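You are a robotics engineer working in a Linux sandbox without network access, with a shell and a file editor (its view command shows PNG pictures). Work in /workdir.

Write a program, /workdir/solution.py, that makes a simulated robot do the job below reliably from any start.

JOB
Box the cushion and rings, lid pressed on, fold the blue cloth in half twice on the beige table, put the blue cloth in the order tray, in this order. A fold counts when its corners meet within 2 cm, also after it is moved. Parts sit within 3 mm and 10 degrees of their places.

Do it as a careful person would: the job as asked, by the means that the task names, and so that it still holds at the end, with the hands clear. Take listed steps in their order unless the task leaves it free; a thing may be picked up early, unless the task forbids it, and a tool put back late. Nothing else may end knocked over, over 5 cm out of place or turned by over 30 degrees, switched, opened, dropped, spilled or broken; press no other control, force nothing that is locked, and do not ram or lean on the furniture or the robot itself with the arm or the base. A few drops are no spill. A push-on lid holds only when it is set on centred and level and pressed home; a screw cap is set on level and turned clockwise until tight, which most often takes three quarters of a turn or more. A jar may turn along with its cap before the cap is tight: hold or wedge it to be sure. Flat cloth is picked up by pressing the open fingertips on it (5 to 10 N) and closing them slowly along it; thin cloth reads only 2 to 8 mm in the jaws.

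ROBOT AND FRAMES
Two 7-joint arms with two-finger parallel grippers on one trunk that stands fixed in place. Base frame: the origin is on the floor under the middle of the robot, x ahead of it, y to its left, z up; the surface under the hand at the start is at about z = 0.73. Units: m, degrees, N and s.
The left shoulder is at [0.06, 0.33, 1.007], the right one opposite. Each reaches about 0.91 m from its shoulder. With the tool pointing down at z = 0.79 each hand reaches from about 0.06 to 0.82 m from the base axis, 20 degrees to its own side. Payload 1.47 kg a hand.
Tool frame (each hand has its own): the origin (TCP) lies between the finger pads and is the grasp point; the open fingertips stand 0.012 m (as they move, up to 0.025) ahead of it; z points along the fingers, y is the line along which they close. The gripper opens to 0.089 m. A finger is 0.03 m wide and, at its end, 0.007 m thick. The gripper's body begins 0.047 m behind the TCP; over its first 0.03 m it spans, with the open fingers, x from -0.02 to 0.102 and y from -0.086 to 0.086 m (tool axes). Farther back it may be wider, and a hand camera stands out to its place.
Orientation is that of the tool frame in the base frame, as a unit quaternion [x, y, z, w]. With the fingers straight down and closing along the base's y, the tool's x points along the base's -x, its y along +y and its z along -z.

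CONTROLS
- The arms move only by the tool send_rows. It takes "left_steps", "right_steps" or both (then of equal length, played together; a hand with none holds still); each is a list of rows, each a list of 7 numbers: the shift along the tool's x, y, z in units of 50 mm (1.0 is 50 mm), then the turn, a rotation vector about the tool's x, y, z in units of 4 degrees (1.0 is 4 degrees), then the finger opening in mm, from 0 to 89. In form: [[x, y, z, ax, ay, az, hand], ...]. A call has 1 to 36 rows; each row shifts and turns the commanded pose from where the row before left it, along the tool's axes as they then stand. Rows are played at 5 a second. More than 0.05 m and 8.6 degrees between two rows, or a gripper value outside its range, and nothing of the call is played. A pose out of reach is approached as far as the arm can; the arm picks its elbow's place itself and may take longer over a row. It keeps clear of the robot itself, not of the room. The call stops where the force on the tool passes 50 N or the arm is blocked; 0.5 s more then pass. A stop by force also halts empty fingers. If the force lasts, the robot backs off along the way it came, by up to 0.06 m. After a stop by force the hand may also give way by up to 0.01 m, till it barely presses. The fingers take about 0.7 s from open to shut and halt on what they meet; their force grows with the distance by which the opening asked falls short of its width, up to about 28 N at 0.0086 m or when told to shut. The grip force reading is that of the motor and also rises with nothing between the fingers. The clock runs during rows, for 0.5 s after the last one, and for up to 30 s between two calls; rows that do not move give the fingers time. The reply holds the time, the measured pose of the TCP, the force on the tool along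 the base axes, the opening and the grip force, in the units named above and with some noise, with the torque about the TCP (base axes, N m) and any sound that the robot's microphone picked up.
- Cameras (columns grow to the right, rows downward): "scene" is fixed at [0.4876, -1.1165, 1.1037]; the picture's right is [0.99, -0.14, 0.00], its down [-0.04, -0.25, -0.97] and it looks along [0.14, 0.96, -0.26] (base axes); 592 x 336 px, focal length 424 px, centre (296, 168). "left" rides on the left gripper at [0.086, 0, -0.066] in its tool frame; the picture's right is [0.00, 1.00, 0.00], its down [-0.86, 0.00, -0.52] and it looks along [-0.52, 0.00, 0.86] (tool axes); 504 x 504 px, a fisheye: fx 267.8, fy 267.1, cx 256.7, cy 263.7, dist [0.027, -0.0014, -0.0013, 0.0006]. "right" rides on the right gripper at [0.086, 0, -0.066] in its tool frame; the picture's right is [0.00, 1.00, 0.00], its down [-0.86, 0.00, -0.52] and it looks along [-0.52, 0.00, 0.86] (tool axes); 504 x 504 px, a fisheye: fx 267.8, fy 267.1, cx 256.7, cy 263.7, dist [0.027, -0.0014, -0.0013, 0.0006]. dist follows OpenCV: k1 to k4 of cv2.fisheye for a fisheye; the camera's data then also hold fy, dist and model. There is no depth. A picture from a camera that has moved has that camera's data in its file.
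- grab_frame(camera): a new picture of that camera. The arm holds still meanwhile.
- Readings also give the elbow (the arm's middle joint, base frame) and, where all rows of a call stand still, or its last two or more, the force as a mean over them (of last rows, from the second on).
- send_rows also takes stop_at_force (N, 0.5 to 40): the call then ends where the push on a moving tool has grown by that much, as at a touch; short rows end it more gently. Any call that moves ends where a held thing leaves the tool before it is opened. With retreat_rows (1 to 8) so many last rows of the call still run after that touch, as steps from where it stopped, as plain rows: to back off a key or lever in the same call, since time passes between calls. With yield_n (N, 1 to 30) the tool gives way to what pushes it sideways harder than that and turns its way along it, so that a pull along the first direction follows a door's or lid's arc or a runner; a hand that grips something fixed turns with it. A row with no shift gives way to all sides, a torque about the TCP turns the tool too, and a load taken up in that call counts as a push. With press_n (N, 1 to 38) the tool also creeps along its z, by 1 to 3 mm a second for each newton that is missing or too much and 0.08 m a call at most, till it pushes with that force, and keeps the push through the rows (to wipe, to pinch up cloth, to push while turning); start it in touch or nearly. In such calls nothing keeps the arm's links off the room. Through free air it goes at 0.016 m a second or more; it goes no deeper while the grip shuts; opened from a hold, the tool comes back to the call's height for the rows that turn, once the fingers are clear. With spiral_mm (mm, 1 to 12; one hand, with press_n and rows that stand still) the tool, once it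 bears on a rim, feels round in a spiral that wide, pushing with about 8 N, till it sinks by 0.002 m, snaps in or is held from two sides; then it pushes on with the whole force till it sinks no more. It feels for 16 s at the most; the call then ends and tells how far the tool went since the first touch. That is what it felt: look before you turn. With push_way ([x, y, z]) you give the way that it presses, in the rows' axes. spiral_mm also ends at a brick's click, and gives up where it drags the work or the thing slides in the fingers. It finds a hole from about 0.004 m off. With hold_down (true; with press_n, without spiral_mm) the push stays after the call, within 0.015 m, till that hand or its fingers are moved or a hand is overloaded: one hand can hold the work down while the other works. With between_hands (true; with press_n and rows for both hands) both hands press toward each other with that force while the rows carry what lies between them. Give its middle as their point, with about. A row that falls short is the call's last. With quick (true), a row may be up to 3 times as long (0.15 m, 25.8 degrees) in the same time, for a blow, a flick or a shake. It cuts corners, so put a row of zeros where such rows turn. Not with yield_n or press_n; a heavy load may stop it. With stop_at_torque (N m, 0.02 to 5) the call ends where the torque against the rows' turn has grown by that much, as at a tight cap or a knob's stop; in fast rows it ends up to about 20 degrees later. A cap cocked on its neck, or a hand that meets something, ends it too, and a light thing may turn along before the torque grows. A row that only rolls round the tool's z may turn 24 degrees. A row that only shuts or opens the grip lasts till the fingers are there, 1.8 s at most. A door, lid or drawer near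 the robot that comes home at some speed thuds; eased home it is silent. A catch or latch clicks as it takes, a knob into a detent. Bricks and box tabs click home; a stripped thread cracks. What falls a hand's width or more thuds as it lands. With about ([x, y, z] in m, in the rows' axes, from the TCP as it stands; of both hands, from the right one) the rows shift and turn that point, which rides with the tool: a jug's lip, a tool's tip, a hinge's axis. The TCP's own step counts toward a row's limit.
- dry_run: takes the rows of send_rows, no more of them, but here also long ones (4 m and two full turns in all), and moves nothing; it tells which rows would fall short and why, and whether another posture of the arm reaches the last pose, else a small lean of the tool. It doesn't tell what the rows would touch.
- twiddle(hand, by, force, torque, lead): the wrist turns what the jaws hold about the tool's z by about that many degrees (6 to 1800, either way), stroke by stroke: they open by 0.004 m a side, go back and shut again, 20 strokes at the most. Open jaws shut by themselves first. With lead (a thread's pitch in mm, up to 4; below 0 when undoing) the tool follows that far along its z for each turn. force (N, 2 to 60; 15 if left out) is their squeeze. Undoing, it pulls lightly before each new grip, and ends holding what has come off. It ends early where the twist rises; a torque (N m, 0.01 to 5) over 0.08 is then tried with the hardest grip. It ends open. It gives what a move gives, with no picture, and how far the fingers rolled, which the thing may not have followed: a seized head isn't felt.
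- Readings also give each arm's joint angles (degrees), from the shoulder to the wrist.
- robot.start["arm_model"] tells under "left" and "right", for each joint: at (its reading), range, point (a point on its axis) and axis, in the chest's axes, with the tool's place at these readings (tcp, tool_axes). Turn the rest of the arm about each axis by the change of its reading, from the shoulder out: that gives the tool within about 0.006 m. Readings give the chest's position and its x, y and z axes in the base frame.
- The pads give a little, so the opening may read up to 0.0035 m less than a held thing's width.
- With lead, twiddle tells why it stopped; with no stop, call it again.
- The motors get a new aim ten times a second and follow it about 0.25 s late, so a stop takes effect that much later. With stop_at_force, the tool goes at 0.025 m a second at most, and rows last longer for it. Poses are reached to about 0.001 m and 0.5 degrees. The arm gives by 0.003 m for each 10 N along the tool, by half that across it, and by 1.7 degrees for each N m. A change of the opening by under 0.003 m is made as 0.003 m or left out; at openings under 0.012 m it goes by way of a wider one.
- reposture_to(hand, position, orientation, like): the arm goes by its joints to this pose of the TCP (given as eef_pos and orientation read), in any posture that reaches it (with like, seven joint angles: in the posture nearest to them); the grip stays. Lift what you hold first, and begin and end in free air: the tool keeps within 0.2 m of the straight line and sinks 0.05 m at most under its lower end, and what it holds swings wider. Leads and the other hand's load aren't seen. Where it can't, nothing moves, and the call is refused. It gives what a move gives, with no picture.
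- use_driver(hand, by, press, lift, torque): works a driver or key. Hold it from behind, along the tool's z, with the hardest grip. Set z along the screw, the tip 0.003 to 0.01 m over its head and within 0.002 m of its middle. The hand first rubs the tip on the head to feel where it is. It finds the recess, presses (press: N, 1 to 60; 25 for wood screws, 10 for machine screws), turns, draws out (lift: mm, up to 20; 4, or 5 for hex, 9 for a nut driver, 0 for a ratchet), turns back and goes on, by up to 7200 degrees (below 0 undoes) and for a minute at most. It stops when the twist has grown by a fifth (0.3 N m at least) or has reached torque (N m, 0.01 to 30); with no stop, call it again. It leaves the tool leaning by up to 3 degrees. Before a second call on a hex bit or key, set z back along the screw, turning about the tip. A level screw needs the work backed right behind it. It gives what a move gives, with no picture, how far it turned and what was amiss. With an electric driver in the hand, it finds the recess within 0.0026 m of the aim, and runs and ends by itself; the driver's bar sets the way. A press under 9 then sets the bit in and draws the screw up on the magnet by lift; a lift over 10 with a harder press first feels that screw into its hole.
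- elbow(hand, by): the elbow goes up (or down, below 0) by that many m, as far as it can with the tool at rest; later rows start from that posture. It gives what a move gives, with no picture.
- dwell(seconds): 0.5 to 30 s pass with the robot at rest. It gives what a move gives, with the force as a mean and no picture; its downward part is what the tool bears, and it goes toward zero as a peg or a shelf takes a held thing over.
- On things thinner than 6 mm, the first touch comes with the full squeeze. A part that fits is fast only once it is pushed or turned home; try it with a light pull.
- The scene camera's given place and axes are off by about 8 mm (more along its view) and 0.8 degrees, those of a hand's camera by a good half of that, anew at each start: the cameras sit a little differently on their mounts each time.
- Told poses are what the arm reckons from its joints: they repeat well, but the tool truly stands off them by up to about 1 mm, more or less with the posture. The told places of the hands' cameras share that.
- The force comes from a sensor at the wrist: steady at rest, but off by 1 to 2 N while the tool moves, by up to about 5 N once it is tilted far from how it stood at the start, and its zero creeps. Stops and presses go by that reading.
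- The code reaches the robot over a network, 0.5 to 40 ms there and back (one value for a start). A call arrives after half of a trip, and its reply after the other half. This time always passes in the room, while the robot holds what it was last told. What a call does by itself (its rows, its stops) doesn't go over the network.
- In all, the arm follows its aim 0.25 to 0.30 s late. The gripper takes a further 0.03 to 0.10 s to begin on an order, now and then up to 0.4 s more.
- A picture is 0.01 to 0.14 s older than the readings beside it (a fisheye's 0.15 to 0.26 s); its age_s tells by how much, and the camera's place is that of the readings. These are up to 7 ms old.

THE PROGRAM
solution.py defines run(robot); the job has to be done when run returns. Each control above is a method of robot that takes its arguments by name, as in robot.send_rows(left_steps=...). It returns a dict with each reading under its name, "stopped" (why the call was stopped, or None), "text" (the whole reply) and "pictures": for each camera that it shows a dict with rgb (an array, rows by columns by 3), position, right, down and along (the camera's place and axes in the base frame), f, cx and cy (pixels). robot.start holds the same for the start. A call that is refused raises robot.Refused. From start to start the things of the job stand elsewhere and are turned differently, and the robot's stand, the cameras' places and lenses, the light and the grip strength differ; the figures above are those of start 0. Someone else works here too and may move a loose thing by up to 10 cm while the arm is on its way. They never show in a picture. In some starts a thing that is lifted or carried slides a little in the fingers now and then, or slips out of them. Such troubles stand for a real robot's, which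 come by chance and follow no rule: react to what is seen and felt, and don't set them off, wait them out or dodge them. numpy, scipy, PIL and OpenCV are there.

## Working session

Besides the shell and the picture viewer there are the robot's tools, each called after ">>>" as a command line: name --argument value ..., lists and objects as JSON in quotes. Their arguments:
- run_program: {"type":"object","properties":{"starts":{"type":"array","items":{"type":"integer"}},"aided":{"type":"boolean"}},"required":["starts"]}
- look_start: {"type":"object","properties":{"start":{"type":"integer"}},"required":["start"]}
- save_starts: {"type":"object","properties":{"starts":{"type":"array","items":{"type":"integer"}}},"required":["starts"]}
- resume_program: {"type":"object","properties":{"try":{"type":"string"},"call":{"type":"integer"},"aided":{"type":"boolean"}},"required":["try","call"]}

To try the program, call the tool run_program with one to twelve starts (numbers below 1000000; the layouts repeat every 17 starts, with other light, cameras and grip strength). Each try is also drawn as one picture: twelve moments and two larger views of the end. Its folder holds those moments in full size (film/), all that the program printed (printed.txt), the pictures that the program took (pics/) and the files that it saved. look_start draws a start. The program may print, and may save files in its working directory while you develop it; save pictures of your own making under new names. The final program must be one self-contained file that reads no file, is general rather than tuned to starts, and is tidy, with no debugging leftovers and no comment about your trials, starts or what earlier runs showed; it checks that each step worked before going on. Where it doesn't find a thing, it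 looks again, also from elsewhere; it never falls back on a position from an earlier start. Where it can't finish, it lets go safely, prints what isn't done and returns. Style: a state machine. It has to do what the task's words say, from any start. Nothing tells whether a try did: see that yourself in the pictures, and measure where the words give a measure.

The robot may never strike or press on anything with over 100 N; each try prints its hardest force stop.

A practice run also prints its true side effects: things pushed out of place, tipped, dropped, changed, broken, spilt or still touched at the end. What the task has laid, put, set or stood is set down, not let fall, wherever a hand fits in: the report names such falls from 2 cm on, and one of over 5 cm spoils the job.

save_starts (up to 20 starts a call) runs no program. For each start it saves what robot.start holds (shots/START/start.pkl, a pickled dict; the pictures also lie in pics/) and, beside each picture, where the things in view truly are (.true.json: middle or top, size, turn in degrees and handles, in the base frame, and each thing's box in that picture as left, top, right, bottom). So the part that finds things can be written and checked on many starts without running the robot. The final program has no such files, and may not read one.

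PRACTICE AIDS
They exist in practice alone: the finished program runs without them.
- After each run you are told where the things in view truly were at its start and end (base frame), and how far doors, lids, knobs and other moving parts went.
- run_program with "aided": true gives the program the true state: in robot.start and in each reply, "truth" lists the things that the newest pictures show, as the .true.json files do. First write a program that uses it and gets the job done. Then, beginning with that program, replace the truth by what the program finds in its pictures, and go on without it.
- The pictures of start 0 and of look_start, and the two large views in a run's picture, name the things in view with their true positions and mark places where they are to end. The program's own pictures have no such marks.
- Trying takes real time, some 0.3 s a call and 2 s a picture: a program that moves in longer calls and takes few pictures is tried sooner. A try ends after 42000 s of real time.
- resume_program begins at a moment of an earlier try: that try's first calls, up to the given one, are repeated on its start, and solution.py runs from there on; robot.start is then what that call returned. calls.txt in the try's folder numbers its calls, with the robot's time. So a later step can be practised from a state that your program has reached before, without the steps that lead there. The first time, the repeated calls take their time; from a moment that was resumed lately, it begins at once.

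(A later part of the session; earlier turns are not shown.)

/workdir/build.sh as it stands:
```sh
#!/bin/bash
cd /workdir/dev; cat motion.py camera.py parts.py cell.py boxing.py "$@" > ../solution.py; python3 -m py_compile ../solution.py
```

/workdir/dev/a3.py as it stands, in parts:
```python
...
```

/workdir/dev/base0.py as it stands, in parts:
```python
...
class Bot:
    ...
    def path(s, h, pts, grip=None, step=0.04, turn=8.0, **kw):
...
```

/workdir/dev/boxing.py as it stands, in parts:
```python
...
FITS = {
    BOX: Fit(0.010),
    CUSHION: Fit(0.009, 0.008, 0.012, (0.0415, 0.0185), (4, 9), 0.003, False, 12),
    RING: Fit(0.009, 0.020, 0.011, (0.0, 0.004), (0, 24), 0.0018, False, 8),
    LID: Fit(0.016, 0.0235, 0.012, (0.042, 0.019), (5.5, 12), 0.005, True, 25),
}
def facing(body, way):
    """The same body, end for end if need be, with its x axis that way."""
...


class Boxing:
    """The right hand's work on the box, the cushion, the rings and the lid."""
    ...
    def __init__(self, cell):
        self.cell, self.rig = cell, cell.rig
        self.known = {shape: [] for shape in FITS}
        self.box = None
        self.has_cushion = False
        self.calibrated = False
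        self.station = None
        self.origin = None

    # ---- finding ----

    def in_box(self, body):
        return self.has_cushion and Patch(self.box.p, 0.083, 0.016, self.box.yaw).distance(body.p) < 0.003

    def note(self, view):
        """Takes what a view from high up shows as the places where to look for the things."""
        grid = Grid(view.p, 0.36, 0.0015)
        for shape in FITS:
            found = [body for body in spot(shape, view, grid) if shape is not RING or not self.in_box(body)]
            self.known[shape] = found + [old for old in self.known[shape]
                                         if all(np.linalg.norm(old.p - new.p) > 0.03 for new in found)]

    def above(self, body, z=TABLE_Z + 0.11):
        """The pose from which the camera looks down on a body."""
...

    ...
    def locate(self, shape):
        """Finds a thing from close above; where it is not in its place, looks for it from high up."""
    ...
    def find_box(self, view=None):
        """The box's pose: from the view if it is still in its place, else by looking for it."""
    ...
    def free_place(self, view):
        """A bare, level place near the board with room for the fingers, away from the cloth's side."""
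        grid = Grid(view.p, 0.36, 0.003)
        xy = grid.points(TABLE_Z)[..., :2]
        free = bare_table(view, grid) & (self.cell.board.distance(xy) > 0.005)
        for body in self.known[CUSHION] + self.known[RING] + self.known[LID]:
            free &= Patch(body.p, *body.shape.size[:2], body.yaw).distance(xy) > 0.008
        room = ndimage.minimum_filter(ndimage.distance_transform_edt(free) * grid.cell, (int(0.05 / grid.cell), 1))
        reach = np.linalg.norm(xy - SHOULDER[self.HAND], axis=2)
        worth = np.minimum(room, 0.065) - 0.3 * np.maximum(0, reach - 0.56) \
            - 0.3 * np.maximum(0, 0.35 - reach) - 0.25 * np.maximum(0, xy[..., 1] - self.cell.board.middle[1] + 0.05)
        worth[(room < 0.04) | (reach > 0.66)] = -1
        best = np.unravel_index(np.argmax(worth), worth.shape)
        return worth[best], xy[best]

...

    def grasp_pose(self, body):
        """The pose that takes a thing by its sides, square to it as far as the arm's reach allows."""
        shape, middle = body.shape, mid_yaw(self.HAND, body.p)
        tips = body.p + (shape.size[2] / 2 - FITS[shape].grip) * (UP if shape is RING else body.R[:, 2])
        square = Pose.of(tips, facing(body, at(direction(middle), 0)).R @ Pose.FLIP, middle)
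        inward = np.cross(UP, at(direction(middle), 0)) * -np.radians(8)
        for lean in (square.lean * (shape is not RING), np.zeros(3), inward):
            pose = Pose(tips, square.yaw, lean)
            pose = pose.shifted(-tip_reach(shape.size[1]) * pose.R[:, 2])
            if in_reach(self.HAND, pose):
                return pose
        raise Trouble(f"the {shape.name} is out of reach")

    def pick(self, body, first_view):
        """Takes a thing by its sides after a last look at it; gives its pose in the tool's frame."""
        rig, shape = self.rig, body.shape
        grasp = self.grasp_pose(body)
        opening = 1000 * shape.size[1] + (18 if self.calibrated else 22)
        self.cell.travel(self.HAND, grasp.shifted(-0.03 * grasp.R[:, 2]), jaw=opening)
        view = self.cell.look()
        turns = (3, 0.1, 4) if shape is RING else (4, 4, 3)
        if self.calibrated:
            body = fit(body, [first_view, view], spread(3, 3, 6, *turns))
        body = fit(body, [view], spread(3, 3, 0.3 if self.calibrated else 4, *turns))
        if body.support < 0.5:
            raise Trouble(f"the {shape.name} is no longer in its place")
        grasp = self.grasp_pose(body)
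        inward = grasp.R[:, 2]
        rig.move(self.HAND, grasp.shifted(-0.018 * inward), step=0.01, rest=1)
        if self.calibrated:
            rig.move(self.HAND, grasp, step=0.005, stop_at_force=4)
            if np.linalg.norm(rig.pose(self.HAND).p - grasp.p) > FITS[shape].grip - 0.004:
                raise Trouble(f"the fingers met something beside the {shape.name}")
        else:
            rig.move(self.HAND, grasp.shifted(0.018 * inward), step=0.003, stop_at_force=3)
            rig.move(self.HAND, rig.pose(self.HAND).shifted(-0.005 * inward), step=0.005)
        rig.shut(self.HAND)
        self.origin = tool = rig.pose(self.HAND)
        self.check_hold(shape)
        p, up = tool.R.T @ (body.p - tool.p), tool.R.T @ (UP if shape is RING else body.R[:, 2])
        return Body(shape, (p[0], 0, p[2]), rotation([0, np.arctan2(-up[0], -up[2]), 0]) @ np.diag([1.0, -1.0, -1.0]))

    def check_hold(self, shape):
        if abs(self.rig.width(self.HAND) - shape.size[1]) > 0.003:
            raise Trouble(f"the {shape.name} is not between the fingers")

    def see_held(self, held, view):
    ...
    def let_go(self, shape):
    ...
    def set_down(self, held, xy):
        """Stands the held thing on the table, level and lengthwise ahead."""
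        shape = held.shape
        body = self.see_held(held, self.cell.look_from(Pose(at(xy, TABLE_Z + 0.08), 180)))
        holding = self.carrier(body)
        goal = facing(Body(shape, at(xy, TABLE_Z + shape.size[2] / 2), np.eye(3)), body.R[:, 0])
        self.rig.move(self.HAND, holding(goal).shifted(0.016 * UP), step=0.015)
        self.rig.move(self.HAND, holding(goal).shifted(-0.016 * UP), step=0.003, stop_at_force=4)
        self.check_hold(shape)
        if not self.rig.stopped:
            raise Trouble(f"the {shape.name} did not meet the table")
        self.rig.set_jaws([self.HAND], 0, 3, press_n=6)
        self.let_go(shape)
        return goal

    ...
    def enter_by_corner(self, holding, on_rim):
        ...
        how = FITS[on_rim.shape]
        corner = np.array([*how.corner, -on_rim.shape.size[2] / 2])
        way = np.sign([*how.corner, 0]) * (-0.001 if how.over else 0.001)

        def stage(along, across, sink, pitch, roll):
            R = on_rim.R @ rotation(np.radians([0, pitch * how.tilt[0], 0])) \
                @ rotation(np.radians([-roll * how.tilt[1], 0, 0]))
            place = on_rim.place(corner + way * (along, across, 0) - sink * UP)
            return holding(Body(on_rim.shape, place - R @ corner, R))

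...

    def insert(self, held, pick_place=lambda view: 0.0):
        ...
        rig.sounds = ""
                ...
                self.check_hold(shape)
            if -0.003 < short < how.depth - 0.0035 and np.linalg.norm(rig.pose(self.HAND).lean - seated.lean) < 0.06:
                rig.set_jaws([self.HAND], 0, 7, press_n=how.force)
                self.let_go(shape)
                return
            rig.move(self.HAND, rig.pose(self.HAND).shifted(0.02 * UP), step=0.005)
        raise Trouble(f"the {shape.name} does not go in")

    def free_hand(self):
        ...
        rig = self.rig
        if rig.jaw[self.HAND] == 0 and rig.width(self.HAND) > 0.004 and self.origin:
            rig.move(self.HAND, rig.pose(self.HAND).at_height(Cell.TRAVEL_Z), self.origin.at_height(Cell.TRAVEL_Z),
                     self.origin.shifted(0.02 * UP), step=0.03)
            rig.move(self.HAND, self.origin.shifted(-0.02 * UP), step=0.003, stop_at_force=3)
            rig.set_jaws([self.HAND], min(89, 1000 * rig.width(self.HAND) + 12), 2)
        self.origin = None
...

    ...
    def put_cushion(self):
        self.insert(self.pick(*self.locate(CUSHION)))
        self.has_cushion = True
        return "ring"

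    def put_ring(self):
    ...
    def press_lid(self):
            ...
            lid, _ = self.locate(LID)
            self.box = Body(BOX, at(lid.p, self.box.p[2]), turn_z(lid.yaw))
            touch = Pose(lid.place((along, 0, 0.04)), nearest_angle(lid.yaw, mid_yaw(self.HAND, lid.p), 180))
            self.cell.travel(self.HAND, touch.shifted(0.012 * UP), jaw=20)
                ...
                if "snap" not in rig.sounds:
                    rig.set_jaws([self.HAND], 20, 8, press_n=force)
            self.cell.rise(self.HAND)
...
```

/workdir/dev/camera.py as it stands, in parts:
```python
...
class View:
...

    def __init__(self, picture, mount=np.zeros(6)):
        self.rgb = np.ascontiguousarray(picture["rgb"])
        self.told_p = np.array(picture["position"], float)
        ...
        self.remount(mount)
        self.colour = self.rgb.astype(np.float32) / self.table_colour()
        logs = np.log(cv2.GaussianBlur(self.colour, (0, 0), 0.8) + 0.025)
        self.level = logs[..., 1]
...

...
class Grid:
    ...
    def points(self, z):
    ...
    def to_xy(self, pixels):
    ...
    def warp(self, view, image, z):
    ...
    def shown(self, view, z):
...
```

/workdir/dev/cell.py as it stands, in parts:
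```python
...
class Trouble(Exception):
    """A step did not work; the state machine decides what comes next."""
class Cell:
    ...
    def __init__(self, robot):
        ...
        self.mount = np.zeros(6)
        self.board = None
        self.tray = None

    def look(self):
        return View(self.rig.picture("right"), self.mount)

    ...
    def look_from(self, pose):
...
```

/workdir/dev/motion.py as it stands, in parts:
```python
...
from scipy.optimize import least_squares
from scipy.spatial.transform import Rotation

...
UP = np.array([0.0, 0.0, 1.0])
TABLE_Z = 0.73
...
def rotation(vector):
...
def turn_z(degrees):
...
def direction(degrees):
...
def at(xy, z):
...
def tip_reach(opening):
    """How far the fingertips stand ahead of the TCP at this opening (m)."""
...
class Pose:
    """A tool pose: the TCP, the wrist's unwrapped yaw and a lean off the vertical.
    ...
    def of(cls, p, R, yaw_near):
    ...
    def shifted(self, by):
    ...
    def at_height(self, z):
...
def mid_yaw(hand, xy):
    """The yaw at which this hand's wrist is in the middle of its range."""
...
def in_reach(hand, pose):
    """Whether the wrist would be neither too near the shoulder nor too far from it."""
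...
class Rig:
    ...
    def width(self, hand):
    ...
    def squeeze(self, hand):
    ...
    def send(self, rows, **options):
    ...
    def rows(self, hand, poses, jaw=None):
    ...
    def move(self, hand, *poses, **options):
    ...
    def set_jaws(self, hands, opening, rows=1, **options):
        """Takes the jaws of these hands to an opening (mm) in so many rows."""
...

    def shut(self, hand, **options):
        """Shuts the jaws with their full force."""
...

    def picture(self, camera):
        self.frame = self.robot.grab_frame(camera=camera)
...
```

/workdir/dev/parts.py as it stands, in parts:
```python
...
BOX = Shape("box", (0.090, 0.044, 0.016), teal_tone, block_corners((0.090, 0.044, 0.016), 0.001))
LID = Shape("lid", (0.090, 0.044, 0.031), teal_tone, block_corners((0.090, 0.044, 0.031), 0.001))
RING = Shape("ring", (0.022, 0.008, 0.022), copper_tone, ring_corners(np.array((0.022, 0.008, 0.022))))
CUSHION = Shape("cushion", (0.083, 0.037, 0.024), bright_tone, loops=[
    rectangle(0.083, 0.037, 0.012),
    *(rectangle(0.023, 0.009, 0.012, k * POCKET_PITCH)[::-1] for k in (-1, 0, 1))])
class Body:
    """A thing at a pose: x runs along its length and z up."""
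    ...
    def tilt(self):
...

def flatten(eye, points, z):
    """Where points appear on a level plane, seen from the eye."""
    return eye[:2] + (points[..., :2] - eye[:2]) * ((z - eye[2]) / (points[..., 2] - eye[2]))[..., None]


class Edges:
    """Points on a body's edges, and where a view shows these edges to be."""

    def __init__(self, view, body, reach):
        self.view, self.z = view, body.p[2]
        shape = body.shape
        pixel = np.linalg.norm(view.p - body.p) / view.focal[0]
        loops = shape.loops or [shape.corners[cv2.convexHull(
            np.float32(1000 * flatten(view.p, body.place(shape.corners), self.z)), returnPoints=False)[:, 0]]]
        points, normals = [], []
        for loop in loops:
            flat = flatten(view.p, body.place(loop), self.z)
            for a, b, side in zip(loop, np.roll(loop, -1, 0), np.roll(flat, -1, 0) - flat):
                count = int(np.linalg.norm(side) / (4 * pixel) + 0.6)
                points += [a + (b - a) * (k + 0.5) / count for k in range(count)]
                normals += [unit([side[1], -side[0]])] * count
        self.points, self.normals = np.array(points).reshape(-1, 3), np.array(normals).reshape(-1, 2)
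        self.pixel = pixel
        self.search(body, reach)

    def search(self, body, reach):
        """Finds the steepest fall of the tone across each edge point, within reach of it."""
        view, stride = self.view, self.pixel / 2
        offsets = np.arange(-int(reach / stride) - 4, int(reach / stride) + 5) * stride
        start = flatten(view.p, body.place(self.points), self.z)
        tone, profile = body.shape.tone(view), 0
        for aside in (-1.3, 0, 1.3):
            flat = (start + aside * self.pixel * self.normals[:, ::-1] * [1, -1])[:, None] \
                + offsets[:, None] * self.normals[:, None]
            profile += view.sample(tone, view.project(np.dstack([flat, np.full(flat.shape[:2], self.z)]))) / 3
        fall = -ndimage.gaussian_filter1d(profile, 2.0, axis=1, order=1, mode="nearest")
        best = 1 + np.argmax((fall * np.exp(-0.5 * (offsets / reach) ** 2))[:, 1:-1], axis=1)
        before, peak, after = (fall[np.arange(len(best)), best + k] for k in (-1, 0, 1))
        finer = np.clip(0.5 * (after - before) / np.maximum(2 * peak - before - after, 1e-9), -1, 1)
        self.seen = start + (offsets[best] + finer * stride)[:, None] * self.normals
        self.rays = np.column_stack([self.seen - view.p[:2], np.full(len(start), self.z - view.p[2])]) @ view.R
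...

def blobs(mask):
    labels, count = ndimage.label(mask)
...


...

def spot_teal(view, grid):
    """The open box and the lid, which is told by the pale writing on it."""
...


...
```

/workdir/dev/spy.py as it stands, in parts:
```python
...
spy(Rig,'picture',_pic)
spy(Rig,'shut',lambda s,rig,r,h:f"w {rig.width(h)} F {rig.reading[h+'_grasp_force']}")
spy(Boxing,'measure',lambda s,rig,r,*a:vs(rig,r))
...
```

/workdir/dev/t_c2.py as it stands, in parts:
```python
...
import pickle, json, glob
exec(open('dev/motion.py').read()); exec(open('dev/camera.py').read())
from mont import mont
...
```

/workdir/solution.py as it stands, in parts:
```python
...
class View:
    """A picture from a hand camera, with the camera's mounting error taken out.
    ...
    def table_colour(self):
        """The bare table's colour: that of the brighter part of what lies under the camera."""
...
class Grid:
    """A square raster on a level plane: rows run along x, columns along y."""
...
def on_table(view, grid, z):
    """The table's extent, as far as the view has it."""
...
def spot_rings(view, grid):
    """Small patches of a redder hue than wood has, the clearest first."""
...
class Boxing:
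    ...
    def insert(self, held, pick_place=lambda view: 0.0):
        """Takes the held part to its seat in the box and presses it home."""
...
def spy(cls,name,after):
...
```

```bash
cd /workdir && rm -f v/a.png && ./build.sh && cat > dev/t_r13.py <<'EOF'
import sys,pickle; sys.path.insert(0,'/workdir')
from solution import *
ims=[]
P=pickle.load(open('runs/021_start13/spy.pkl','rb'))
for t,cam,pic,truth,r in P:
    if 108<t<186:
        v=View(pic); 
        f=spot_rings(v,Grid((0.355,-0.265),0.13,0.001)); g=spot_rings(v,Grid(v.p,0.36,0.0015))
        print(t,np.round(r['right_eef_pos'],3),[(b.p[:2].round(3).tolist(),round(float(b.support),2)) for b in f],'|',[(b.p[:2].round(3).tolist(),round(float(b.support),2)) for b in g])
        if abs(t-111.8)<0.2 or abs(t-185.4)<0.2: ims.append(pic['rgb'][...,::-1])
P=pickle.load(open('runs/021_start3/spy.pkl','rb'))
for t,cam,pic,truth,r in P:
    if 82<t<100:
        v=View(pic); g=spot_rings(v,Grid(v.p,0.36,0.0015))
        print(t,np.round(r['right_eef_pos'],3),[(b.p[:2].round(3).tolist(),round(float(b.support),2)) for b in g])
        if len(ims)<3: ims.append(pic['rgb'][...,::-1])
cv2.imwrite('v/a.png',np.hstack(ims))
EOF
python3 dev/t_r13.py | cut -c1-230; awk '$1>=76 && $1<=125' runs/021_start3/log.txt | cut -c1-150 | head -20
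```

```text
109.4 [ 0.548 -0.296  0.84 ] [] | [([0.599, -0.298], 0.19), ([0.333, -0.165], 0.18), ([0.328, -0.265], 0.16)]
111.8 [ 0.276 -0.282  0.84 ] [] | []
113.4 [ 0.264 -0.208  0.84 ] [([0.359, -0.267], 0.21), ([0.339, -0.171], 0.2)] | [([0.359, -0.267], 0.21), ([0.339, -0.171], 0.2)]
115.3 [ 0.336 -0.171  0.806] [([0.356, -0.27], 0.21), ([0.334, -0.173], 0.2)] | [([0.356, -0.27], 0.21), ([0.334, -0.173], 0.2), ([0.354, -0.272], 0.16)]
121.6 [ 0.55  -0.296  0.84 ] [] | [([0.598, -0.298], 0.19), ([0.505, -0.298], 0.16), ([0.472, -0.298], 0.11)]
140.1 [ 0.55  -0.296  0.84 ] [] | [([0.602, -0.292], 0.19), ([0.328, -0.265], 0.16)]
142.4 [ 0.42  -0.329  1.03 ] [([0.354, -0.263], 0.19)] | [([0.353, -0.263], 0.19), ([0.605, -0.289], 0.19)]
144.9 [ 0.279 -0.28   0.84 ] [] | []
147.5 [ 0.501 -0.121  1.029] [([0.352, -0.267], 0.19)] | [([0.352, -0.267], 0.19), ([0.629, -0.3], 0.17), ([0.604, -0.3], 0.16)]
150.4 [ 0.277 -0.281  0.839] [] | []
152.4 [ 0.301 -0.12   0.98 ] [([0.357, -0.267], 0.21)] | [([0.357, -0.267], 0.21)]
154.8 [ 0.281 -0.283  0.84 ] [] | []
157.4 [ 0.58 -0.3   0.98] [] | [([0.6, -0.29], 0.17), ([0.626, -0.29], 0.16)]
160.1 [ 0.3   -0.378  0.98 ] [([0.357, -0.262], 0.21)] | [([0.357, -0.262], 0.21)]
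162.1 [ 0.281 -0.28   0.841] [] | []
165.2 [0.5   0.06  0.999] [([0.354, -0.267], 0.14)] | [([0.354, -0.267], 0.14)]
168.5 [ 0.28  -0.283  0.841] [] | []
170.1 [ 0.281 -0.283  0.97 ] [([0.357, -0.265], 0.21)] | [([0.357, -0.265], 0.21)]
172.8 [ 0.551 -0.292  0.839] [([0.35, -0.265], 0.17), ([0.336, -0.263], 0.17)] | [([0.601, -0.291], 0.19), ([0.628, -0.291], 0.18), ([0.336, -0.263], 0.17), ([0.35, -0.265], 0.16)]
175.1 [ 0.281 -0.282  0.839] [([0.358, -0.265], 0.13)] | [([0.358, -0.265], 0.13)]
177.3 [ 0.42  -0.33   1.031] [([0.353, -0.263], 0.19)] | [([0.353, -0.263], 0.19), ([0.606, -0.289], 0.19), ([0.629, -0.289], 0.17)]
179.8 [ 0.278 -0.28   0.84 ] [] | [([0.358, -0.266], 0.13)]
182.5 [ 0.501 -0.12   1.03 ] [([0.351, -0.267], 0.18)] | [([0.351, -0.267], 0.18), ([0.628, -0.299], 0.17), ([0.603, -0.299], 0.16)]
185.4 [ 0.278 -0.284  0.84 ] [] | [([0.358, -0.265], 0.12)]
83.6 [ 0.381 -0.295  0.97 ] [([0.332, -0.351], 0.2), ([0.275, -0.347], 0.16), ([0.402, -0.243], 0.13)]
85.7 [ 0.375 -0.341  0.84 ] [([0.278, -0.35], 0.18), ([0.334, -0.354], 0.17), ([0.402, -0.246], 0.16)]
87.3 [ 0.251 -0.347  0.84 ] [([0.271, -0.352], 0.16), ([0.327, -0.356], 0.15), ([0.399, -0.247], 0.14)]
89.7 [ 0.323 -0.355  0.798] [([0.4, -0.253], 0.19), ([0.33, -0.361], 0.16), ([0.278, -0.359], 0.13)]
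95.9 [ 0.376 -0.34   0.84 ] [([0.402, -0.246], 0.17), ([0.302, -0.337], 0.16), ([0.335, -0.338], 0.16)]
  79.8 shut w 0.0081 F 24.9
  81.8 send {'stopped in row 8 (right hand)': 'the held thing left the tool; the commanded pose is now the measured one'} stopped in row 8 (right hand
  85.7 find_box box [ 0.4508 -0.3405  0.7381] yaw -0.2 tilt 0.3 sup 0.00 err [-0.2  1.5  0.1] -0.2 truetilt 0
  85.7 empty_pockets [-0.0263, 0.0, 0.0263]
  87.3 measure ring [ 0.3225 -0.3559  0.7407] yaw -47.7 tilt 0.1 sup 1.00 err [-1.5  1.1 -0.3] 0.3 truetilt 0
  93.4 shut w 0.0081 F 25.3
  95.9 find_box box [ 0.4505 -0.3407  0.7381] yaw -0.3 tilt 0.4 sup 0.00 err [-0.5  1.3  0.1] -0.3 truetilt 0
  95.9 see_held ring [ 0.3753 -0.339   0.8122] yaw -0.4 tilt 0.3 sup 0.98 err [-1.7  2.  -0.8] -0.4 truetilt 1 inhand [-0.8 -0.9 27.6] was [-0.6  0.  
  95.9 empty_pockets [-0.0263, 0.0, 0.0263]
 100.3 sink short 9.3 off [0.1 0.4] stop True
 106.2 enter_by_corner stop False F [-0.1  0.4 -0.2]
 107.4 sink short 5.1 off [0.7 5.5] stop True
 112.9 find_box box [ 0.452  -0.3371  0.7378] yaw -2.4 tilt 0.2 sup 0.00 err [-0.   0.9 -0.2] -0.4 truetilt 0
 112.9 empty_pockets [0.0, 0.0263]
 114.7 measure ring [ 0.2657 -0.3518  0.742 ] yaw -17.6 tilt 0.6 sup 1.00 err [-0.3  1.2  1. ] 0.4 truetilt 0
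 120.2 shut w 0.0081 F 24.8
 122.2 find_box box [ 0.452  -0.3371  0.738 ] yaw -2.5 tilt 0.2 sup 0.00 err [0.  0.9 0. ] -0.5 truetilt 0
 122.2 see_held ring [ 0.3772 -0.3319  0.8138] yaw -2.2 tilt 0.6 sup 0.95 err [-0.8  1.1 -0.2] -0.2 truetilt 1 inhand [-0.2 -1.  26.3] was [ 0.   0.  
 122.2 empty_pockets [0.0, 0.0263]
```

View /workdir/v/a.png

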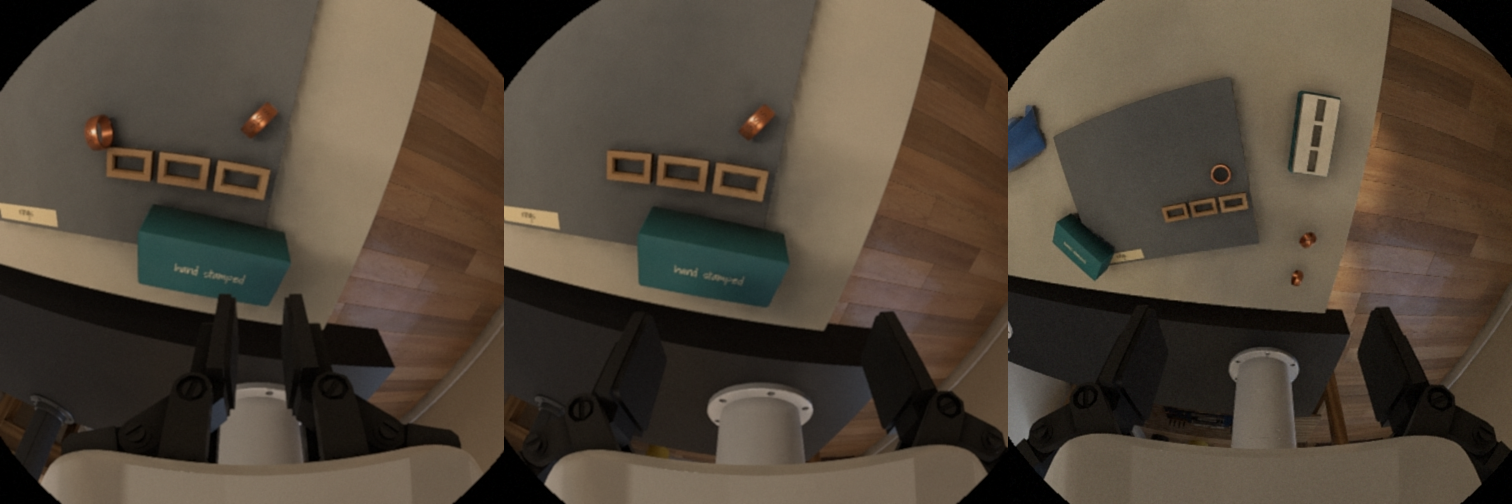

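```bash
cd /workdir && cat > dev/t_r13.py <<'EOF'
import sys,pickle; sys.path.insert(0,'/workdir')
from solution import *
for run in (13,3,11):
    P=pickle.load(open(f'runs/021_start{run}/spy.pkl','rb')); out=[]
    for t,cam,pic,truth,r in P[:22]:
        v=View(pic); c=v.table_colour(); out.append(f"{r['right_eef_pos'][2]:.2f}:{c[1]:.0f},{np.log(c[1]/c[0]):.2f},{np.log(c[2]/c[1]):.2f}")
    print(run,' '.join(out))
P=pickle.load(open('runs/021_start13/spy.pkl','rb'))
for t,cam,pic,truth,r in P:
    if abs(t-111.8)<0.2 or abs(t-144.9)<0.2:
        v=View(pic); g=Grid((0.355,-0.265),0.13,0.001); print(t,'on_table at ring',on_table(v,g,0.746)[130,133], on_table(v,g,0.746).mean())
EOF
python3 dev/t_r13.py
```

```text
13 1.03:135,-0.13,-0.20 1.03:158,-0.12,-0.20 0.84:146,-0.12,-0.20 0.79:130,-0.13,-0.20 0.81:128,-0.12,-0.20 0.82:135,-0.13,-0.20 0.83:140,-0.13,-0.21 0.98:137,-0.13,-0.20 0.83:124,-0.12,-0.22 0.84:128,-0.13,-0.20 0.80:135,-0.13,-0.18 0.97:139,-0.13,-0.21 0.84:140,-0.13,-0.21 0.80:125,-0.13,-0.21 0.84:130,-0.12,-0.20 0.84:125,-0.13,-0.20 0.84:114,-0.14,-0.21 0.81:125,-0.12,-0.21 0.84:126,-0.13,-0.20 0.84:135,-0.13,-0.20 0.84:95,-0.19,-0.14 0.84:127,-0.13,-0.22
3 1.03:116,-0.12,-0.22 1.03:114,-0.12,-0.21 0.84:91,-0.13,-0.22 0.80:85,-0.14,-0.21 0.81:103,-0.13,-0.19 0.82:104,-0.13,-0.20 0.83:106,-0.12,-0.24 0.98:110,-0.13,-0.23 0.83:106,-0.12,-0.19 0.84:118,-0.11,-0.24 0.81:115,-0.11,-0.22 0.84:107,-0.16,-0.17 0.84:92,-0.15,-0.19 0.84:100,-0.14,-0.23 0.81:103,-0.12,-0.24 0.97:112,-0.13,-0.23 0.84:93,-0.15,-0.19 0.84:102,-0.15,-0.17 0.80:103,-0.15,-0.20 0.84:104,-0.14,-0.20 0.84:98,-0.15,-0.19 0.84:96,-0.15,-0.17
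11 1.03:156,-0.03,-0.14 1.03:179,-0.02,-0.12 0.84:160,-0.02,-0.12 0.78:176,-0.02,-0.11 0.81:147,-0.02,-0.15 0.82:147,-0.03,-0.15 0.83:161,-0.03,-0.14 0.98:157,-0.03,-0.14 0.83:148,-0.02,-0.15 0.84:138,-0.03,-0.13 0.80:138,-0.02,-0.13 0.84:145,-0.02,-0.15 0.84:154,-0.02,-0.15 0.84:145,-0.02,-0.15 0.84:162,-0.02,-0.15 0.97:159,-0.02,-0.13 0.84:160,-0.02,-0.13 0.81:131,-0.03,-0.13 0.97:152,-0.02,-0.14 1.03:153,-0.03,-0.14 1.03:181,-0.03,-0.12 0.98:163,-0.02,-0.12
111.8 on_table at ring False 0.27576923076923077
144.9 on_table at ring False 0.27892011834319524
```

```bash
cd /workdir && python3 - <<'EOF'
s=open('dev/motion.py').read()
s=s.replace("from scipy.spatial.transform","from scipy.spatial import ConvexHull\nfrom scipy.spatial.transform")
a=s.index('    def shut(self'); b=s.index('    def picture')
s=s[:a]+'''    def shut(self, hand, opening=0.0):
        """Shuts the jaws towards an opening (mm), again if they stall with a weak grip."""
        for _ in range(3):
            self.set_jaws([hand], opening)
            if self.squeeze(hand) > 14 or 1000 * self.width(hand) < opening + 1:
                return
            self.set_jaws([hand], min(89.0, 1000 * self.width(hand) + 4))

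'''+s[b:]
open('dev/motion.py','w').write(s)

s=open('dev/camera.py').read()
s=s.replace('''    def __init__(self, picture, mount=np.zeros(6)):
''','''    def __init__(self, picture, mount, table):
        self.table = table
''')
s=s.replace('''        self.colour = self.rgb.astype(np.float32) / self.table_colour()
''','''        self.white = self.table_colour()
        if table.colour is not None:
            self.white = table.colour * self.white[1] / table.colour[1]
        self.colour = self.rgb.astype(np.float32) / self.white
''')
s+='''

def flatten(eye, points, z):
    """Where points appear on a level plane, seen from the eye."""
    return eye[:2] + (points[..., :2] - eye[:2]) * ((z - eye[2]) / (points[..., 2] - eye[2]))[..., None]


def blobs(mask):
    labels, count = ndimage.label(mask)
    return [labels == k + 1 for k in range(count)]


def largest(mask):
    labels, count = ndimage.label(mask)
    return labels == 1 + np.argmax(np.bincount(labels.ravel())[1:]) if count else mask


def bare_table(view, grid):
    """Where the view shows a top of the table's or the board's colour."""
    level, green, blue = (grid.warp(view, image, TABLE_Z) for image in (view.level, view.green, view.blue))
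    like = (np.abs(green) < 0.09) & (np.abs(blue - 0.02) < 0.14) & (level > -1.2) & grid.shown(view, TABLE_Z)
    return largest(ndimage.binary_opening(like, iterations=max(1, int(0.005 / grid.cell))))


class Table:
    """The table's colour and its top, as far as views from high up have shown it."""

    def __init__(self):
        self.colour = None
        self.corners = np.zeros((0, 2))
        self.sides = None

    def extend(self, view):
        if self.colour is None:
            self.colour = view.white
        grid = Grid(view.p, 0.36, 0.002)
        hull = ConvexHull(np.vstack([self.corners, grid.to_xy(np.argwhere(bare_table(view, grid))[:, ::-1])]))
        self.corners, self.sides = hull.points[hull.vertices], hull.equations.astype(np.float32)

    def depth(self, xy):
        """How far points lie inside its edge."""
        return -(np.float32(xy)[..., :2] @ self.sides[:, :2].T + self.sides[:, 2]).max(-1)


def on_table(view, grid, z):
    """Where the grid has the table for its background."""
    return view.table.depth(flatten(view.p, grid.points(z), TABLE_Z)) > 0.008
'''
open('dev/camera.py','w').write(s)

s=open('dev/parts.py').read()
a=s.index('def flatten'); b=s.index('class Edges'); s=s[:a]+s[b:]
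a=s.index('def blobs'); b=s.index('def spot_teal'); s=s[:a]+s[b:]
open('dev/parts.py','w').write(s)

s=open('dev/cell.py').read()
s=s.replace('''        self.board = None
''','''        self.table = Table()
        self.board = None
''').replace('self.mount)','self.mount, self.table)')
open('dev/cell.py','w').write(s)

s=open('dev/boxing.py').read()
s=s.replace('''        grid = Grid(view.p, 0.36, 0.0015)
        for shape in FITS:''','''        grid = Grid(view.p, 0.36, 0.0015)
        self.cell.table.extend(view)
        for shape in FITS:''')
s=s.replace('''        worth[(room < 0.04) | (reach > 0.66)] = -1
''','''        inside = self.cell.table.depth(xy)
        worth -= 0.6 * np.maximum(0, 0.13 - inside)
        worth[(room < 0.04) | (reach > 0.65) | (inside < 0.09)] = -1
''')
a=s.index('    def grasp_pose'); b=s.index('    def pick(')
s=s[:a]+'''    def grasp_pose(self, body):
        """The pose that takes a thing squarely by its sides, pitched as far as the arm's reach needs."""
        shape, middle = body.shape, mid_yaw(self.HAND, body.p)
        upright = turn_z(body.yaw) if shape is RING else body.R
        upright = facing(Body(shape, body.p, upright), at(direction(middle), 0)).R
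        for pitch in np.radians([0, -6, 6, -12, 12, -18, 18, -24, -30]):
            tips = body.p + upright[:, 2] * (shape.size[2] / 2 - FITS[shape].grip
                                             + (shape is not RING) * 0.012 * np.sin(abs(pitch)))
            R = upright @ Pose.FLIP @ rotation([0, -pitch, 0])
            pose = Pose.of(tips - tip_reach(shape.size[1]) * R[:, 2], R, middle)
            if in_reach(self.HAND, pose):
                return pose
        raise Trouble(f"the {shape.name} is out of reach")

'''+s[b:]
s=s.replace('''        rig.shut(self.HAND)
        self.origin = tool = rig.pose(self.HAND)
        self.check_hold(shape)
''','''        self.origin = rig.pose(self.HAND)
        rig.set_jaws([self.HAND], max(13.0, 1000 * shape.size[1] + 4))
        rig.shut(self.HAND, max(0.0, 1000 * shape.size[1] - 9))
        self.check_hold(shape, 0.001)
        tool = rig.pose(self.HAND)
''')
s=s.replace('''    def check_hold(self, shape):
        if abs(self.rig.width(self.HAND) - shape.size[1]) > 0.003:
            raise Trouble(f"the {shape.name} is not between the fingers")
''','''    def check_hold(self, shape, askew=0.003):
        if not -0.003 < self.rig.width(self.HAND) - shape.size[1] < askew:
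            raise Trouble(f"the {shape.name} is not square between the fingers")
''')
s=s.replace("self.rig.set_jaws([self.HAND], 0, 3, press_n=6)","self.rig.press([self.HAND], 6, 3)")
s=s.replace('''        corner = np.array([*how.corner, -on_rim.shape.size[2] / 2])
        way = np.sign([*how.corner, 0]) * (-0.001 if how.over else 0.001)
''','''        side = np.sign(on_rim.R[0, 0]) * (-1 if how.over else 1)
        corner = np.array([side * how.corner[0], side * how.corner[1], -on_rim.shape.size[2] / 2])
        way = np.sign([*how.corner, 0]) * np.sign(on_rim.R[0, 0]) / 1000
''')
s=s.replace('''rotation(np.radians([0, pitch * how.tilt[0], 0]))''','''rotation(np.radians([0, side * pitch * how.tilt[0], 0]))''')
s=s.replace('''rotation(np.radians([-roll * how.tilt[1], 0, 0]))''','''rotation(np.radians([-side * roll * how.tilt[1], 0, 0]))''')
a=s.index('            if -0.003 < short < how.depth'); b=s.index('        raise Trouble(f"the {shape.name} does not go in")')
s=s[:a]+'''            if -0.003 < short < how.depth - 0.0035 and np.linalg.norm(rig.pose(self.HAND).lean - seated.lean) < 0.06:
                rig.press([self.HAND], how.force if short < 0.003 else 8, 7)
                if rig.pose(self.HAND).p[2] < seated.p[2] + 0.0025:
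                    return self.let_go(shape)
            rig.move(self.HAND, rig.pose(self.HAND).shifted(0.025 * UP), step=0.005)
'''+s[b:]
s=s.replace('''        if rig.jaw[self.HAND] == 0 and rig.width(self.HAND) > 0.004 and self.origin:
            rig.move(self.HAND, rig.pose(self.HAND).at_height(Cell.TRAVEL_Z), self.origin.at_height(Cell.TRAVEL_Z),
                     self.origin.shifted(0.02 * UP), step=0.03)
            rig.move(self.HAND, self.origin.shifted(-0.02 * UP), step=0.003, stop_at_force=3)
''','''        if self.origin and 1000 * rig.width(self.HAND) > rig.jaw[self.HAND] + 3:
            now = rig.pose(self.HAND)
            if np.linalg.norm(now.p - self.origin.p) > 0.01:
                rig.move(self.HAND, now.at_height(Cell.TRAVEL_Z), self.origin.at_height(Cell.TRAVEL_Z),
                         self.origin.shifted(0.025 * UP), step=0.03)
                rig.move(self.HAND, self.origin.shifted(-0.02 * UP), step=0.003, stop_at_force=3)
''')
s=s.replace("rig.set_jaws([self.HAND], 20, 8, press_n=force)","rig.press([self.HAND], force, 8)")
s=s.replace('''        self.insert(self.pick(*self.locate(CUSHION)))
        self.has_cushion = True
        return "ring"
''','''        self.has_cushion = False
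        self.insert(self.pick(*self.locate(CUSHION)))
        self.has_cushion = True
        self.find_box(self.cell.look_from(self.above(self.box)))
        if self.box.tilt > 5 or abs(self.box.p[2] - TABLE_Z - BOX.size[2] / 2) > 0.003:
            self.known[CUSHION] = [Body(CUSHION, self.box.p, self.box.R)]
            self.box = Body(BOX, at(self.box.p, TABLE_Z + BOX.size[2] / 2), turn_z(self.box.yaw))
            raise Trouble("the cushion is not seated")
        return "ring"
''')
s=s.replace('''            self.box = Body(BOX, at(lid.p, self.box.p[2]), turn_z(lid.yaw))
''','''            if lid.tilt > 5 or abs(lid.p[2] - self.box.p[2] - FITS[LID].seat) > 0.005:
                self.known[LID] = [lid]
                return "lid"
            self.box = Body(BOX, at(lid.p, self.box.p[2]), turn_z(lid.yaw))
''')
open('dev/boxing.py','w').write(s)
s=open('dev/motion.py').read()
s=s.replace('''    def shut(self''','''    def press(self, hands, force, rows):
        """Pushes along the tools with this force for so many rows."""
        return self.send({hand: [[0, 0, 0, 0, 0, 0, self.jaw[hand]]] * rows for hand in hands}, press_n=force)

    def shut(self''')
open('dev/motion.py','w').write(s)
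s=open('dev/spy.py').read()
s=s.replace("lambda s,rig,r,h:f","lambda s,rig,r,h,*a:f")
open('dev/spy.py','w').write(s)
EOF
./build.sh && python3 - <<'EOF'
import sys; sys.path.insert(0,'/workdir')
import solution as S, numpy as np
B=S.Boxing.__new__(S.Boxing)
for p,yaw,ax,t in [((0.267,-0.253,0.753),86,(0,-1,0),12),((0.314,-0.353,0.748),90,(0,-1,0),18),((0.26,-0.33,0.748),90,(0,-1,0),18),((0.27,-0.33,0.748),0,(0,-1,0),12),((0.225,-0.33,0.742),0,(0,-1,0),0),((0.225,-0.33,0.742),80,(0,-1,0),0)]:
    b=S.Body(S.CUSHION,p,S.rotation(np.radians(t)*np.array(ax))@S.turn_z(yaw))
    try:
        g=B.grasp_pose(b); print(g.p.round(3),round(g.yaw),'z',g.R[:,2].round(2),'cam x',g.R[:,0].round(2),'y.y',round(abs(g.R[:,1]@b.R[:,1]),3))
    except S.Trouble as e: print(e)
EOF
```

```text
[ 0.261 -0.25   0.781] 265 z [ 0.2  -0.1  -0.97] cam x [ 0.09  0.99 -0.09] y.y 1.0
[ 0.305 -0.358  0.776] 92 z [ 0.3   0.21 -0.93] cam x [ 0.06 -0.98 -0.2 ] y.y 1.0
[ 0.251 -0.342  0.776] 275 z [ 0.27  0.5  -0.82] cam x [-0.15  0.87  0.48] y.y 1.0
[ 0.269 -0.33   0.777] 180 z [-0.  0. -1.] cam x [ 1. -0. -0.] y.y 1.0
[ 0.228 -0.33   0.77 ] 180 z [-0.1   0.   -0.99] cam x [ 0.99 -0.   -0.1 ] y.y 1.0
[ 0.226 -0.325  0.771] 260 z [-0.04 -0.2  -0.98] cam x [ 0.17  0.96 -0.21] y.y 1.0
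```

```bash
cd /workdir && ./build.sh spy.py a3.py && cat > sumlog.sh <<'EOF'
#!/bin/bash
# usage: sumlog.sh NNN
for d in /workdir/runs/$1_start*; do echo "== $(basename $d) $(grep END $d/log.txt | cut -c1-14)"; grep -E "TROUBLE|send|Error" $d/log.txt | grep -v "snap'" | cut -c1-${2:-140} | uniq -c | head -${3:-6}; done
EOF
chmod +x sumlog.sh
```

```text
(no output)
```

>>> run_program --starts '[11,13,15,14,5]' --aided true

```text
start 11: the program ran to its end; ended at 181 s after 124 calls; force stops 0; side effects: none; picture: runs/022_start11/film.png
truly, at the start (base frame, m): ring box middle [0.493, 0.01, 0.738], turned 90.0 degrees; ring cushion middle [0.314, -0.353, 0.748], turned -90.0 degrees; copper ring middle [0.429, -0.248, 0.75], turned -112.0 degrees; copper ring middle [0.591, -0.12, 0.741], turned 145.0 degrees; copper ring middle [0.471, -0.173, 0.75], turned 156.0 degrees; ring box lid middle [0.306, -0.172, 0.752], turned 80.0 degrees; blue cloth middle [0.404, 0.126, 0.746], its own corners [[0.448, 0.034, 0.731], [0.415, 0.13, 0.731], [0.313, 0.252, 0.731], [0.457, 0.09, 0.731]], 27% lying open; beige table top [0.646, 0.102, 0.73], turned 90.0 degrees; order tray top [0.433, 0.381, 0.734], turned -98.0 degrees; order tray middle [0.433, 0.381, 0.744], turned -98.0 degrees; grey work board middle [0.419, -0.211, 0.737], turned -87.0 degrees
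truly, at the end (base frame, m): ring box middle [0.627, -0.269, 0.738], turned 0.0 degrees; copper ring middle [0.601, -0.268, 0.758], turned 180.0 degrees; copper ring middle [0.654, -0.269, 0.758], turned 179.0 degrees; copper ring middle [0.627, -0.269, 0.758], turned 180.0 degrees; ring box lid middle [0.627, -0.269, 0.762], turned 0.0 degrees; blue cloth middle [0.404, 0.126, 0.746], its own corners [[0.448, 0.034, 0.731], [0.415, 0.13, 0.731], [0.313, 0.252, 0.731], [0.457, 0.09, 0.731]], 27% lying open; beige table top [0.646, 0.102, 0.73], turned 90.0 degrees; order tray top [0.433, 0.381, 0.734], turned -98.0 degrees; order tray middle [0.433, 0.381, 0.744], turned -98.0 degrees; grey work board middle [0.419, -0.211, 0.737], turned -87.0 degrees

start 13: the program ran to its end; ended at 272 s after 173 calls; force stops 0; side effects: none; picture: runs/022_start13/film.png
truly, at the start (base frame, m): ring box middle [0.554, -0.224, 0.738], turned 30.0 degrees; ring cushion middle [0.348, 0.099, 0.742], turned -22.0 degrees; copper ring middle [0.335, -0.171, 0.75], turned -167.0 degrees; copper ring middle [0.355, -0.265, 0.75], turned 149.0 degrees; copper ring middle [0.434, -0.266, 0.75], turned -52.0 degrees; ring box lid middle [0.266, -0.253, 0.753], turned -94.0 degrees; blue cloth middle [0.4, 0.226, 0.745], its own corners [[0.44, 0.129, 0.731], [0.41, 0.233, 0.731], [0.346, 0.345, 0.731], [0.478, 0.197, 0.731]], 29% lying open; beige table top [0.596, 0.202, 0.73], turned 90.0 degrees; order tray top [0.414, 0.532, 0.734], turned -112.0 degrees; grey work board middle [0.356, -0.163, 0.737], turned -89.0 degrees
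truly, at the end (base frame, m): ring box middle [0.637, -0.292, 0.738], turned 0.0 degrees; ring cushion middle [0.636, -0.292, 0.746], turned 0.0 degrees; copper ring middle [0.636, -0.292, 0.758], turned -180.0 degrees; copper ring middle [0.663, -0.291, 0.758], turned -180.0 degrees; copper ring middle [0.609, -0.292, 0.758], turned 0.0 degrees; ring box lid middle [0.637, -0.292, 0.762], turned -180.0 degrees; blue cloth middle [0.399, 0.226, 0.744], its own corners [[0.44, 0.123, 0.732], [0.41, 0.233, 0.731], [0.346, 0.345, 0.731], [0.479, 0.197, 0.731]], 29% lying open; beige table top [0.596, 0.202, 0.73], turned 90.0 degrees; order tray top [0.414, 0.532, 0.734], turned -112.0 degrees; grey work board middle [0.356, -0.163, 0.737], turned -89.0 degrees; order tray middle [0.414, 0.532, 0.744], turned -112.0 degrees

start 15: the program ran to its end; ended at 187 s after 130 calls; force stops 0; side effects: none; picture: runs/022_start15/film.png
truly, at the start (base frame, m): ring box middle [0.54, -0.356, 0.738], turned -178.0 degrees; ring cushion middle [0.288, -0.325, 0.746], turned -102.0 degrees; copper ring middle [0.413, -0.207, 0.75], turned 57.0 degrees; copper ring middle [0.578, -0.075, 0.741], turned 122.0 degrees; copper ring middle [0.365, -0.051, 0.741], turned -95.0 degrees; ring box lid middle [0.528, -0.251, 0.753], turned 39.0 degrees; blue cloth middle [0.393, 0.121, 0.748], its own corners [[0.435, 0.026, 0.731], [0.397, 0.132, 0.731], [0.299, 0.236, 0.731], [0.427, 0.113, 0.731]], 25% lying open; beige table top [0.646, 0.152, 0.73], turned 90.0 degrees; order tray top [0.435, 0.5, 0.734], turned -90.0 degrees; grey work board middle [0.416, -0.198, 0.737], turned -90.0 degrees; order tray middle [0.435, 0.5, 0.744], turned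 -90.0 degrees
truly, at the end (base frame, m): ring box middle [0.673, -0.276, 0.738], turned 180.0 degrees; ring cushion middle [0.673, -0.276, 0.746], turned 180.0 degrees; copper ring middle [0.646, -0.276, 0.758], turned 0.0 degrees; copper ring middle [0.7, -0.276, 0.758], turned -180.0 degrees; copper ring middle [0.673, -0.276, 0.758], turned -180.0 degrees; ring box lid middle [0.673, -0.276, 0.762], turned 0.0 degrees; blue cloth middle [0.393, 0.121, 0.748], its own corners [[0.435, 0.026, 0.731], [0.397, 0.132, 0.731], [0.299, 0.236, 0.731], [0.427, 0.113, 0.731]], 25% lying open; beige table top [0.646, 0.152, 0.73], turned 90.0 degrees; order tray top [0.435, 0.5, 0.734], turned -90.0 degrees; grey work board middle [0.416, -0.198, 0.737], turned -90.0 degrees; order tray middle [0.435, 0.5, 0.744], turned -90.0 degrees

start 14: the program ran to its end; ended at 190 s after 134 calls; force stops 0; side effects: none; picture: runs/022_start14/film.png
truly, at the start (base frame, m): ring box middle [0.43, 0.023, 0.738], turned -92.0 degrees; ring cushion middle [0.624, -0.26, 0.742], turned -126.0 degrees; copper ring middle [0.419, -0.231, 0.75], turned 83.0 degrees; copper ring middle [0.426, -0.147, 0.75], turned -30.0 degrees; copper ring middle [0.278, -0.159, 0.741], turned 119.0 degrees; ring box lid middle [0.501, -0.113, 0.754], turned 41.0 degrees; blue cloth middle [0.441, 0.179, 0.747], its own corners [[0.476, 0.059, 0.737], [0.443, 0.174, 0.731], [0.326, 0.285, 0.731], [0.511, 0.195, 0.731]], 31% lying open; beige table top [0.646, 0.152, 0.73], turned 90.0 degrees; order tray top [0.432, 0.451, 0.734], turned -100.0 degrees; order tray middle [0.432, 0.451, 0.744], turned -100.0 degrees; grey work board middle [0.416, -0.198, 0.737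], turned -90.0 degrees
truly, at the end (base frame, m): ring box middle [0.624, -0.136, 0.738], turned 178.0 degrees; ring cushion middle [0.624, -0.136, 0.746], turned 178.0 degrees; copper ring middle [0.623, -0.135, 0.758], turned -2.0 degrees; copper ring middle [0.597, -0.135, 0.758], turned -1.0 degrees; ring box lid middle [0.624, -0.136, 0.762], turned -2.0 degrees; blue cloth middle [0.441, 0.179, 0.747], its own corners [[0.473, 0.049, 0.738], [0.443, 0.174, 0.731], [0.326, 0.285, 0.731], [0.511, 0.195, 0.731]], 31% lying open; beige table top [0.646, 0.152, 0.73], turned 90.0 degrees; order tray top [0.432, 0.451, 0.734], turned -100.0 degrees; order tray middle [0.432, 0.451, 0.744], turned -100.0 degrees; grey work board middle [0.416, -0.198, 0.737], turned -90.0 degrees

start 5: the program ran to its end; ended at 186 s after 134 calls; force stops 0; side effects: none; picture: runs/022_start5/film.png
truly, at the start (base frame, m): ring box middle [0.472, -0.085, 0.747], turned -116.0 degrees; ring cushion middle [0.619, -0.093, 0.749], turned -25.0 degrees; copper ring middle [0.498, -0.162, 0.75], turned 151.0 degrees; copper ring middle [0.407, -0.055, 0.75], turned 154.0 degrees; copper ring middle [0.343, -0.206, 0.741], turned -109.0 degrees; ring box lid middle [0.588, -0.327, 0.751], turned -54.0 degrees; blue cloth middle [0.486, 0.169, 0.746], its own corners [[0.537, 0.081, 0.731], [0.478, 0.174, 0.731], [0.423, 0.294, 0.731], [0.552, 0.193, 0.731]], 25% lying open; beige table top [0.696, 0.152, 0.73], turned 90.0 degrees; order tray top [0.535, 0.469, 0.734], turned -86.0 degrees; order tray middle [0.535, 0.469, 0.744], turned -86.0 degrees; grey work board middle [0.492, -0.183, 0.737], turned -97.0 degrees
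truly, at the end (base frame, m): ring box middle [0.428, -0.349, 0.738], turned -180.0 degrees; ring cushion middle [0.428, -0.349, 0.746], turned 0.0 degrees; copper ring middle [0.4, -0.349, 0.758], turned -179.0 degrees; copper ring middle [0.454, -0.349, 0.758], turned -180.0 degrees; copper ring middle [0.427, -0.349, 0.758], turned -180.0 degrees; ring box lid middle [0.428, -0.349, 0.762], turned 0.0 degrees; blue cloth middle [0.486, 0.169, 0.746], its own corners [[0.537, 0.081, 0.731], [0.478, 0.174, 0.731], [0.423, 0.294, 0.731], [0.552, 0.193, 0.731]], 25% lying open; beige table top [0.696, 0.152, 0.73], turned 90.0 degrees; order tray top [0.535, 0.469, 0.734], turned -86.0 degrees; grey work board middle [0.492, -0.183, 0.737], turned -97.0 degrees; order tray middle [0.535, 0.469, 0.744], turned -86.0 degrees
```

```bash
cd /workdir && ./sumlog.sh 022; cat runs/022_start*/log.txt | grep "shut\|free_place" | awk '{print $2=="shut" ? $4"/"$6 : $0}' | tr '\n' ' ' | sed 's/np.float64//g'
```

```text
== 022_start11 END size up [(
== 022_start13 END size up [(
      1 TROUBLE the box is no longer in its place
      1 TROUBLE the cushion was not found
== 022_start14 END size up [(
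      1 TROUBLE the cushion is no longer in its place
== 022_start15 END size up [(
== 022_start5 END size up [(
      1 TROUBLE the lid is no longer in its place
   9.2 free_place ((0.054), array([ 0.5996, -0.2727]))    9.2 free_place ((0.065), array([ 0.6104, -0.2789])) 0.0433/23.7 0.0372/21.2 0.008/23.9 0.008/23.5 0.008/23.5 0.0437/19.3    9.1 free_place ((0.05636488268416781), array([ 0.5929, -0.3068]))    9.1 free_place ((0.06027419351486433), array([ 0.6283, -0.3001])) 0.0431/27.0 0.0372/23.8 0.0079/28.2 0.0079/28.2 0.0079/28.3 0.0431/27.8    9.0 free_place ((0.02562542154542483), array([ 0.5967, -0.1538]))    9.0 free_place ((0.02649657206899538), array([ 0.6097, -0.1494])) 0.0432/26.8 0.0372/24.2 0.008/27.7 0.008/27.8 0.008/28.1 0.0432/27.5    8.9 free_place ((0.030720294527709482), array([ 0.4105, -0.3628]))    8.9 free_place ((0.0540494941372526), array([ 0.6523, -0.2872])) 0.0435/27.4 0.0371/23.4 0.008/27.7 0.008/28.1 0.008/28.3 0.0435/22.6    9.1 free_place ((0.04900274329632521), array([ 0.4098, -0.3595]))    9.1 free_place ((0.04838421769846705), array([ 0.4066, -0.3599])) 0.0432/21.2 0.0367/23.1 0.0079/28.0 0.0079/27.9 0.0079/27.6 0.0436/21.2 
```

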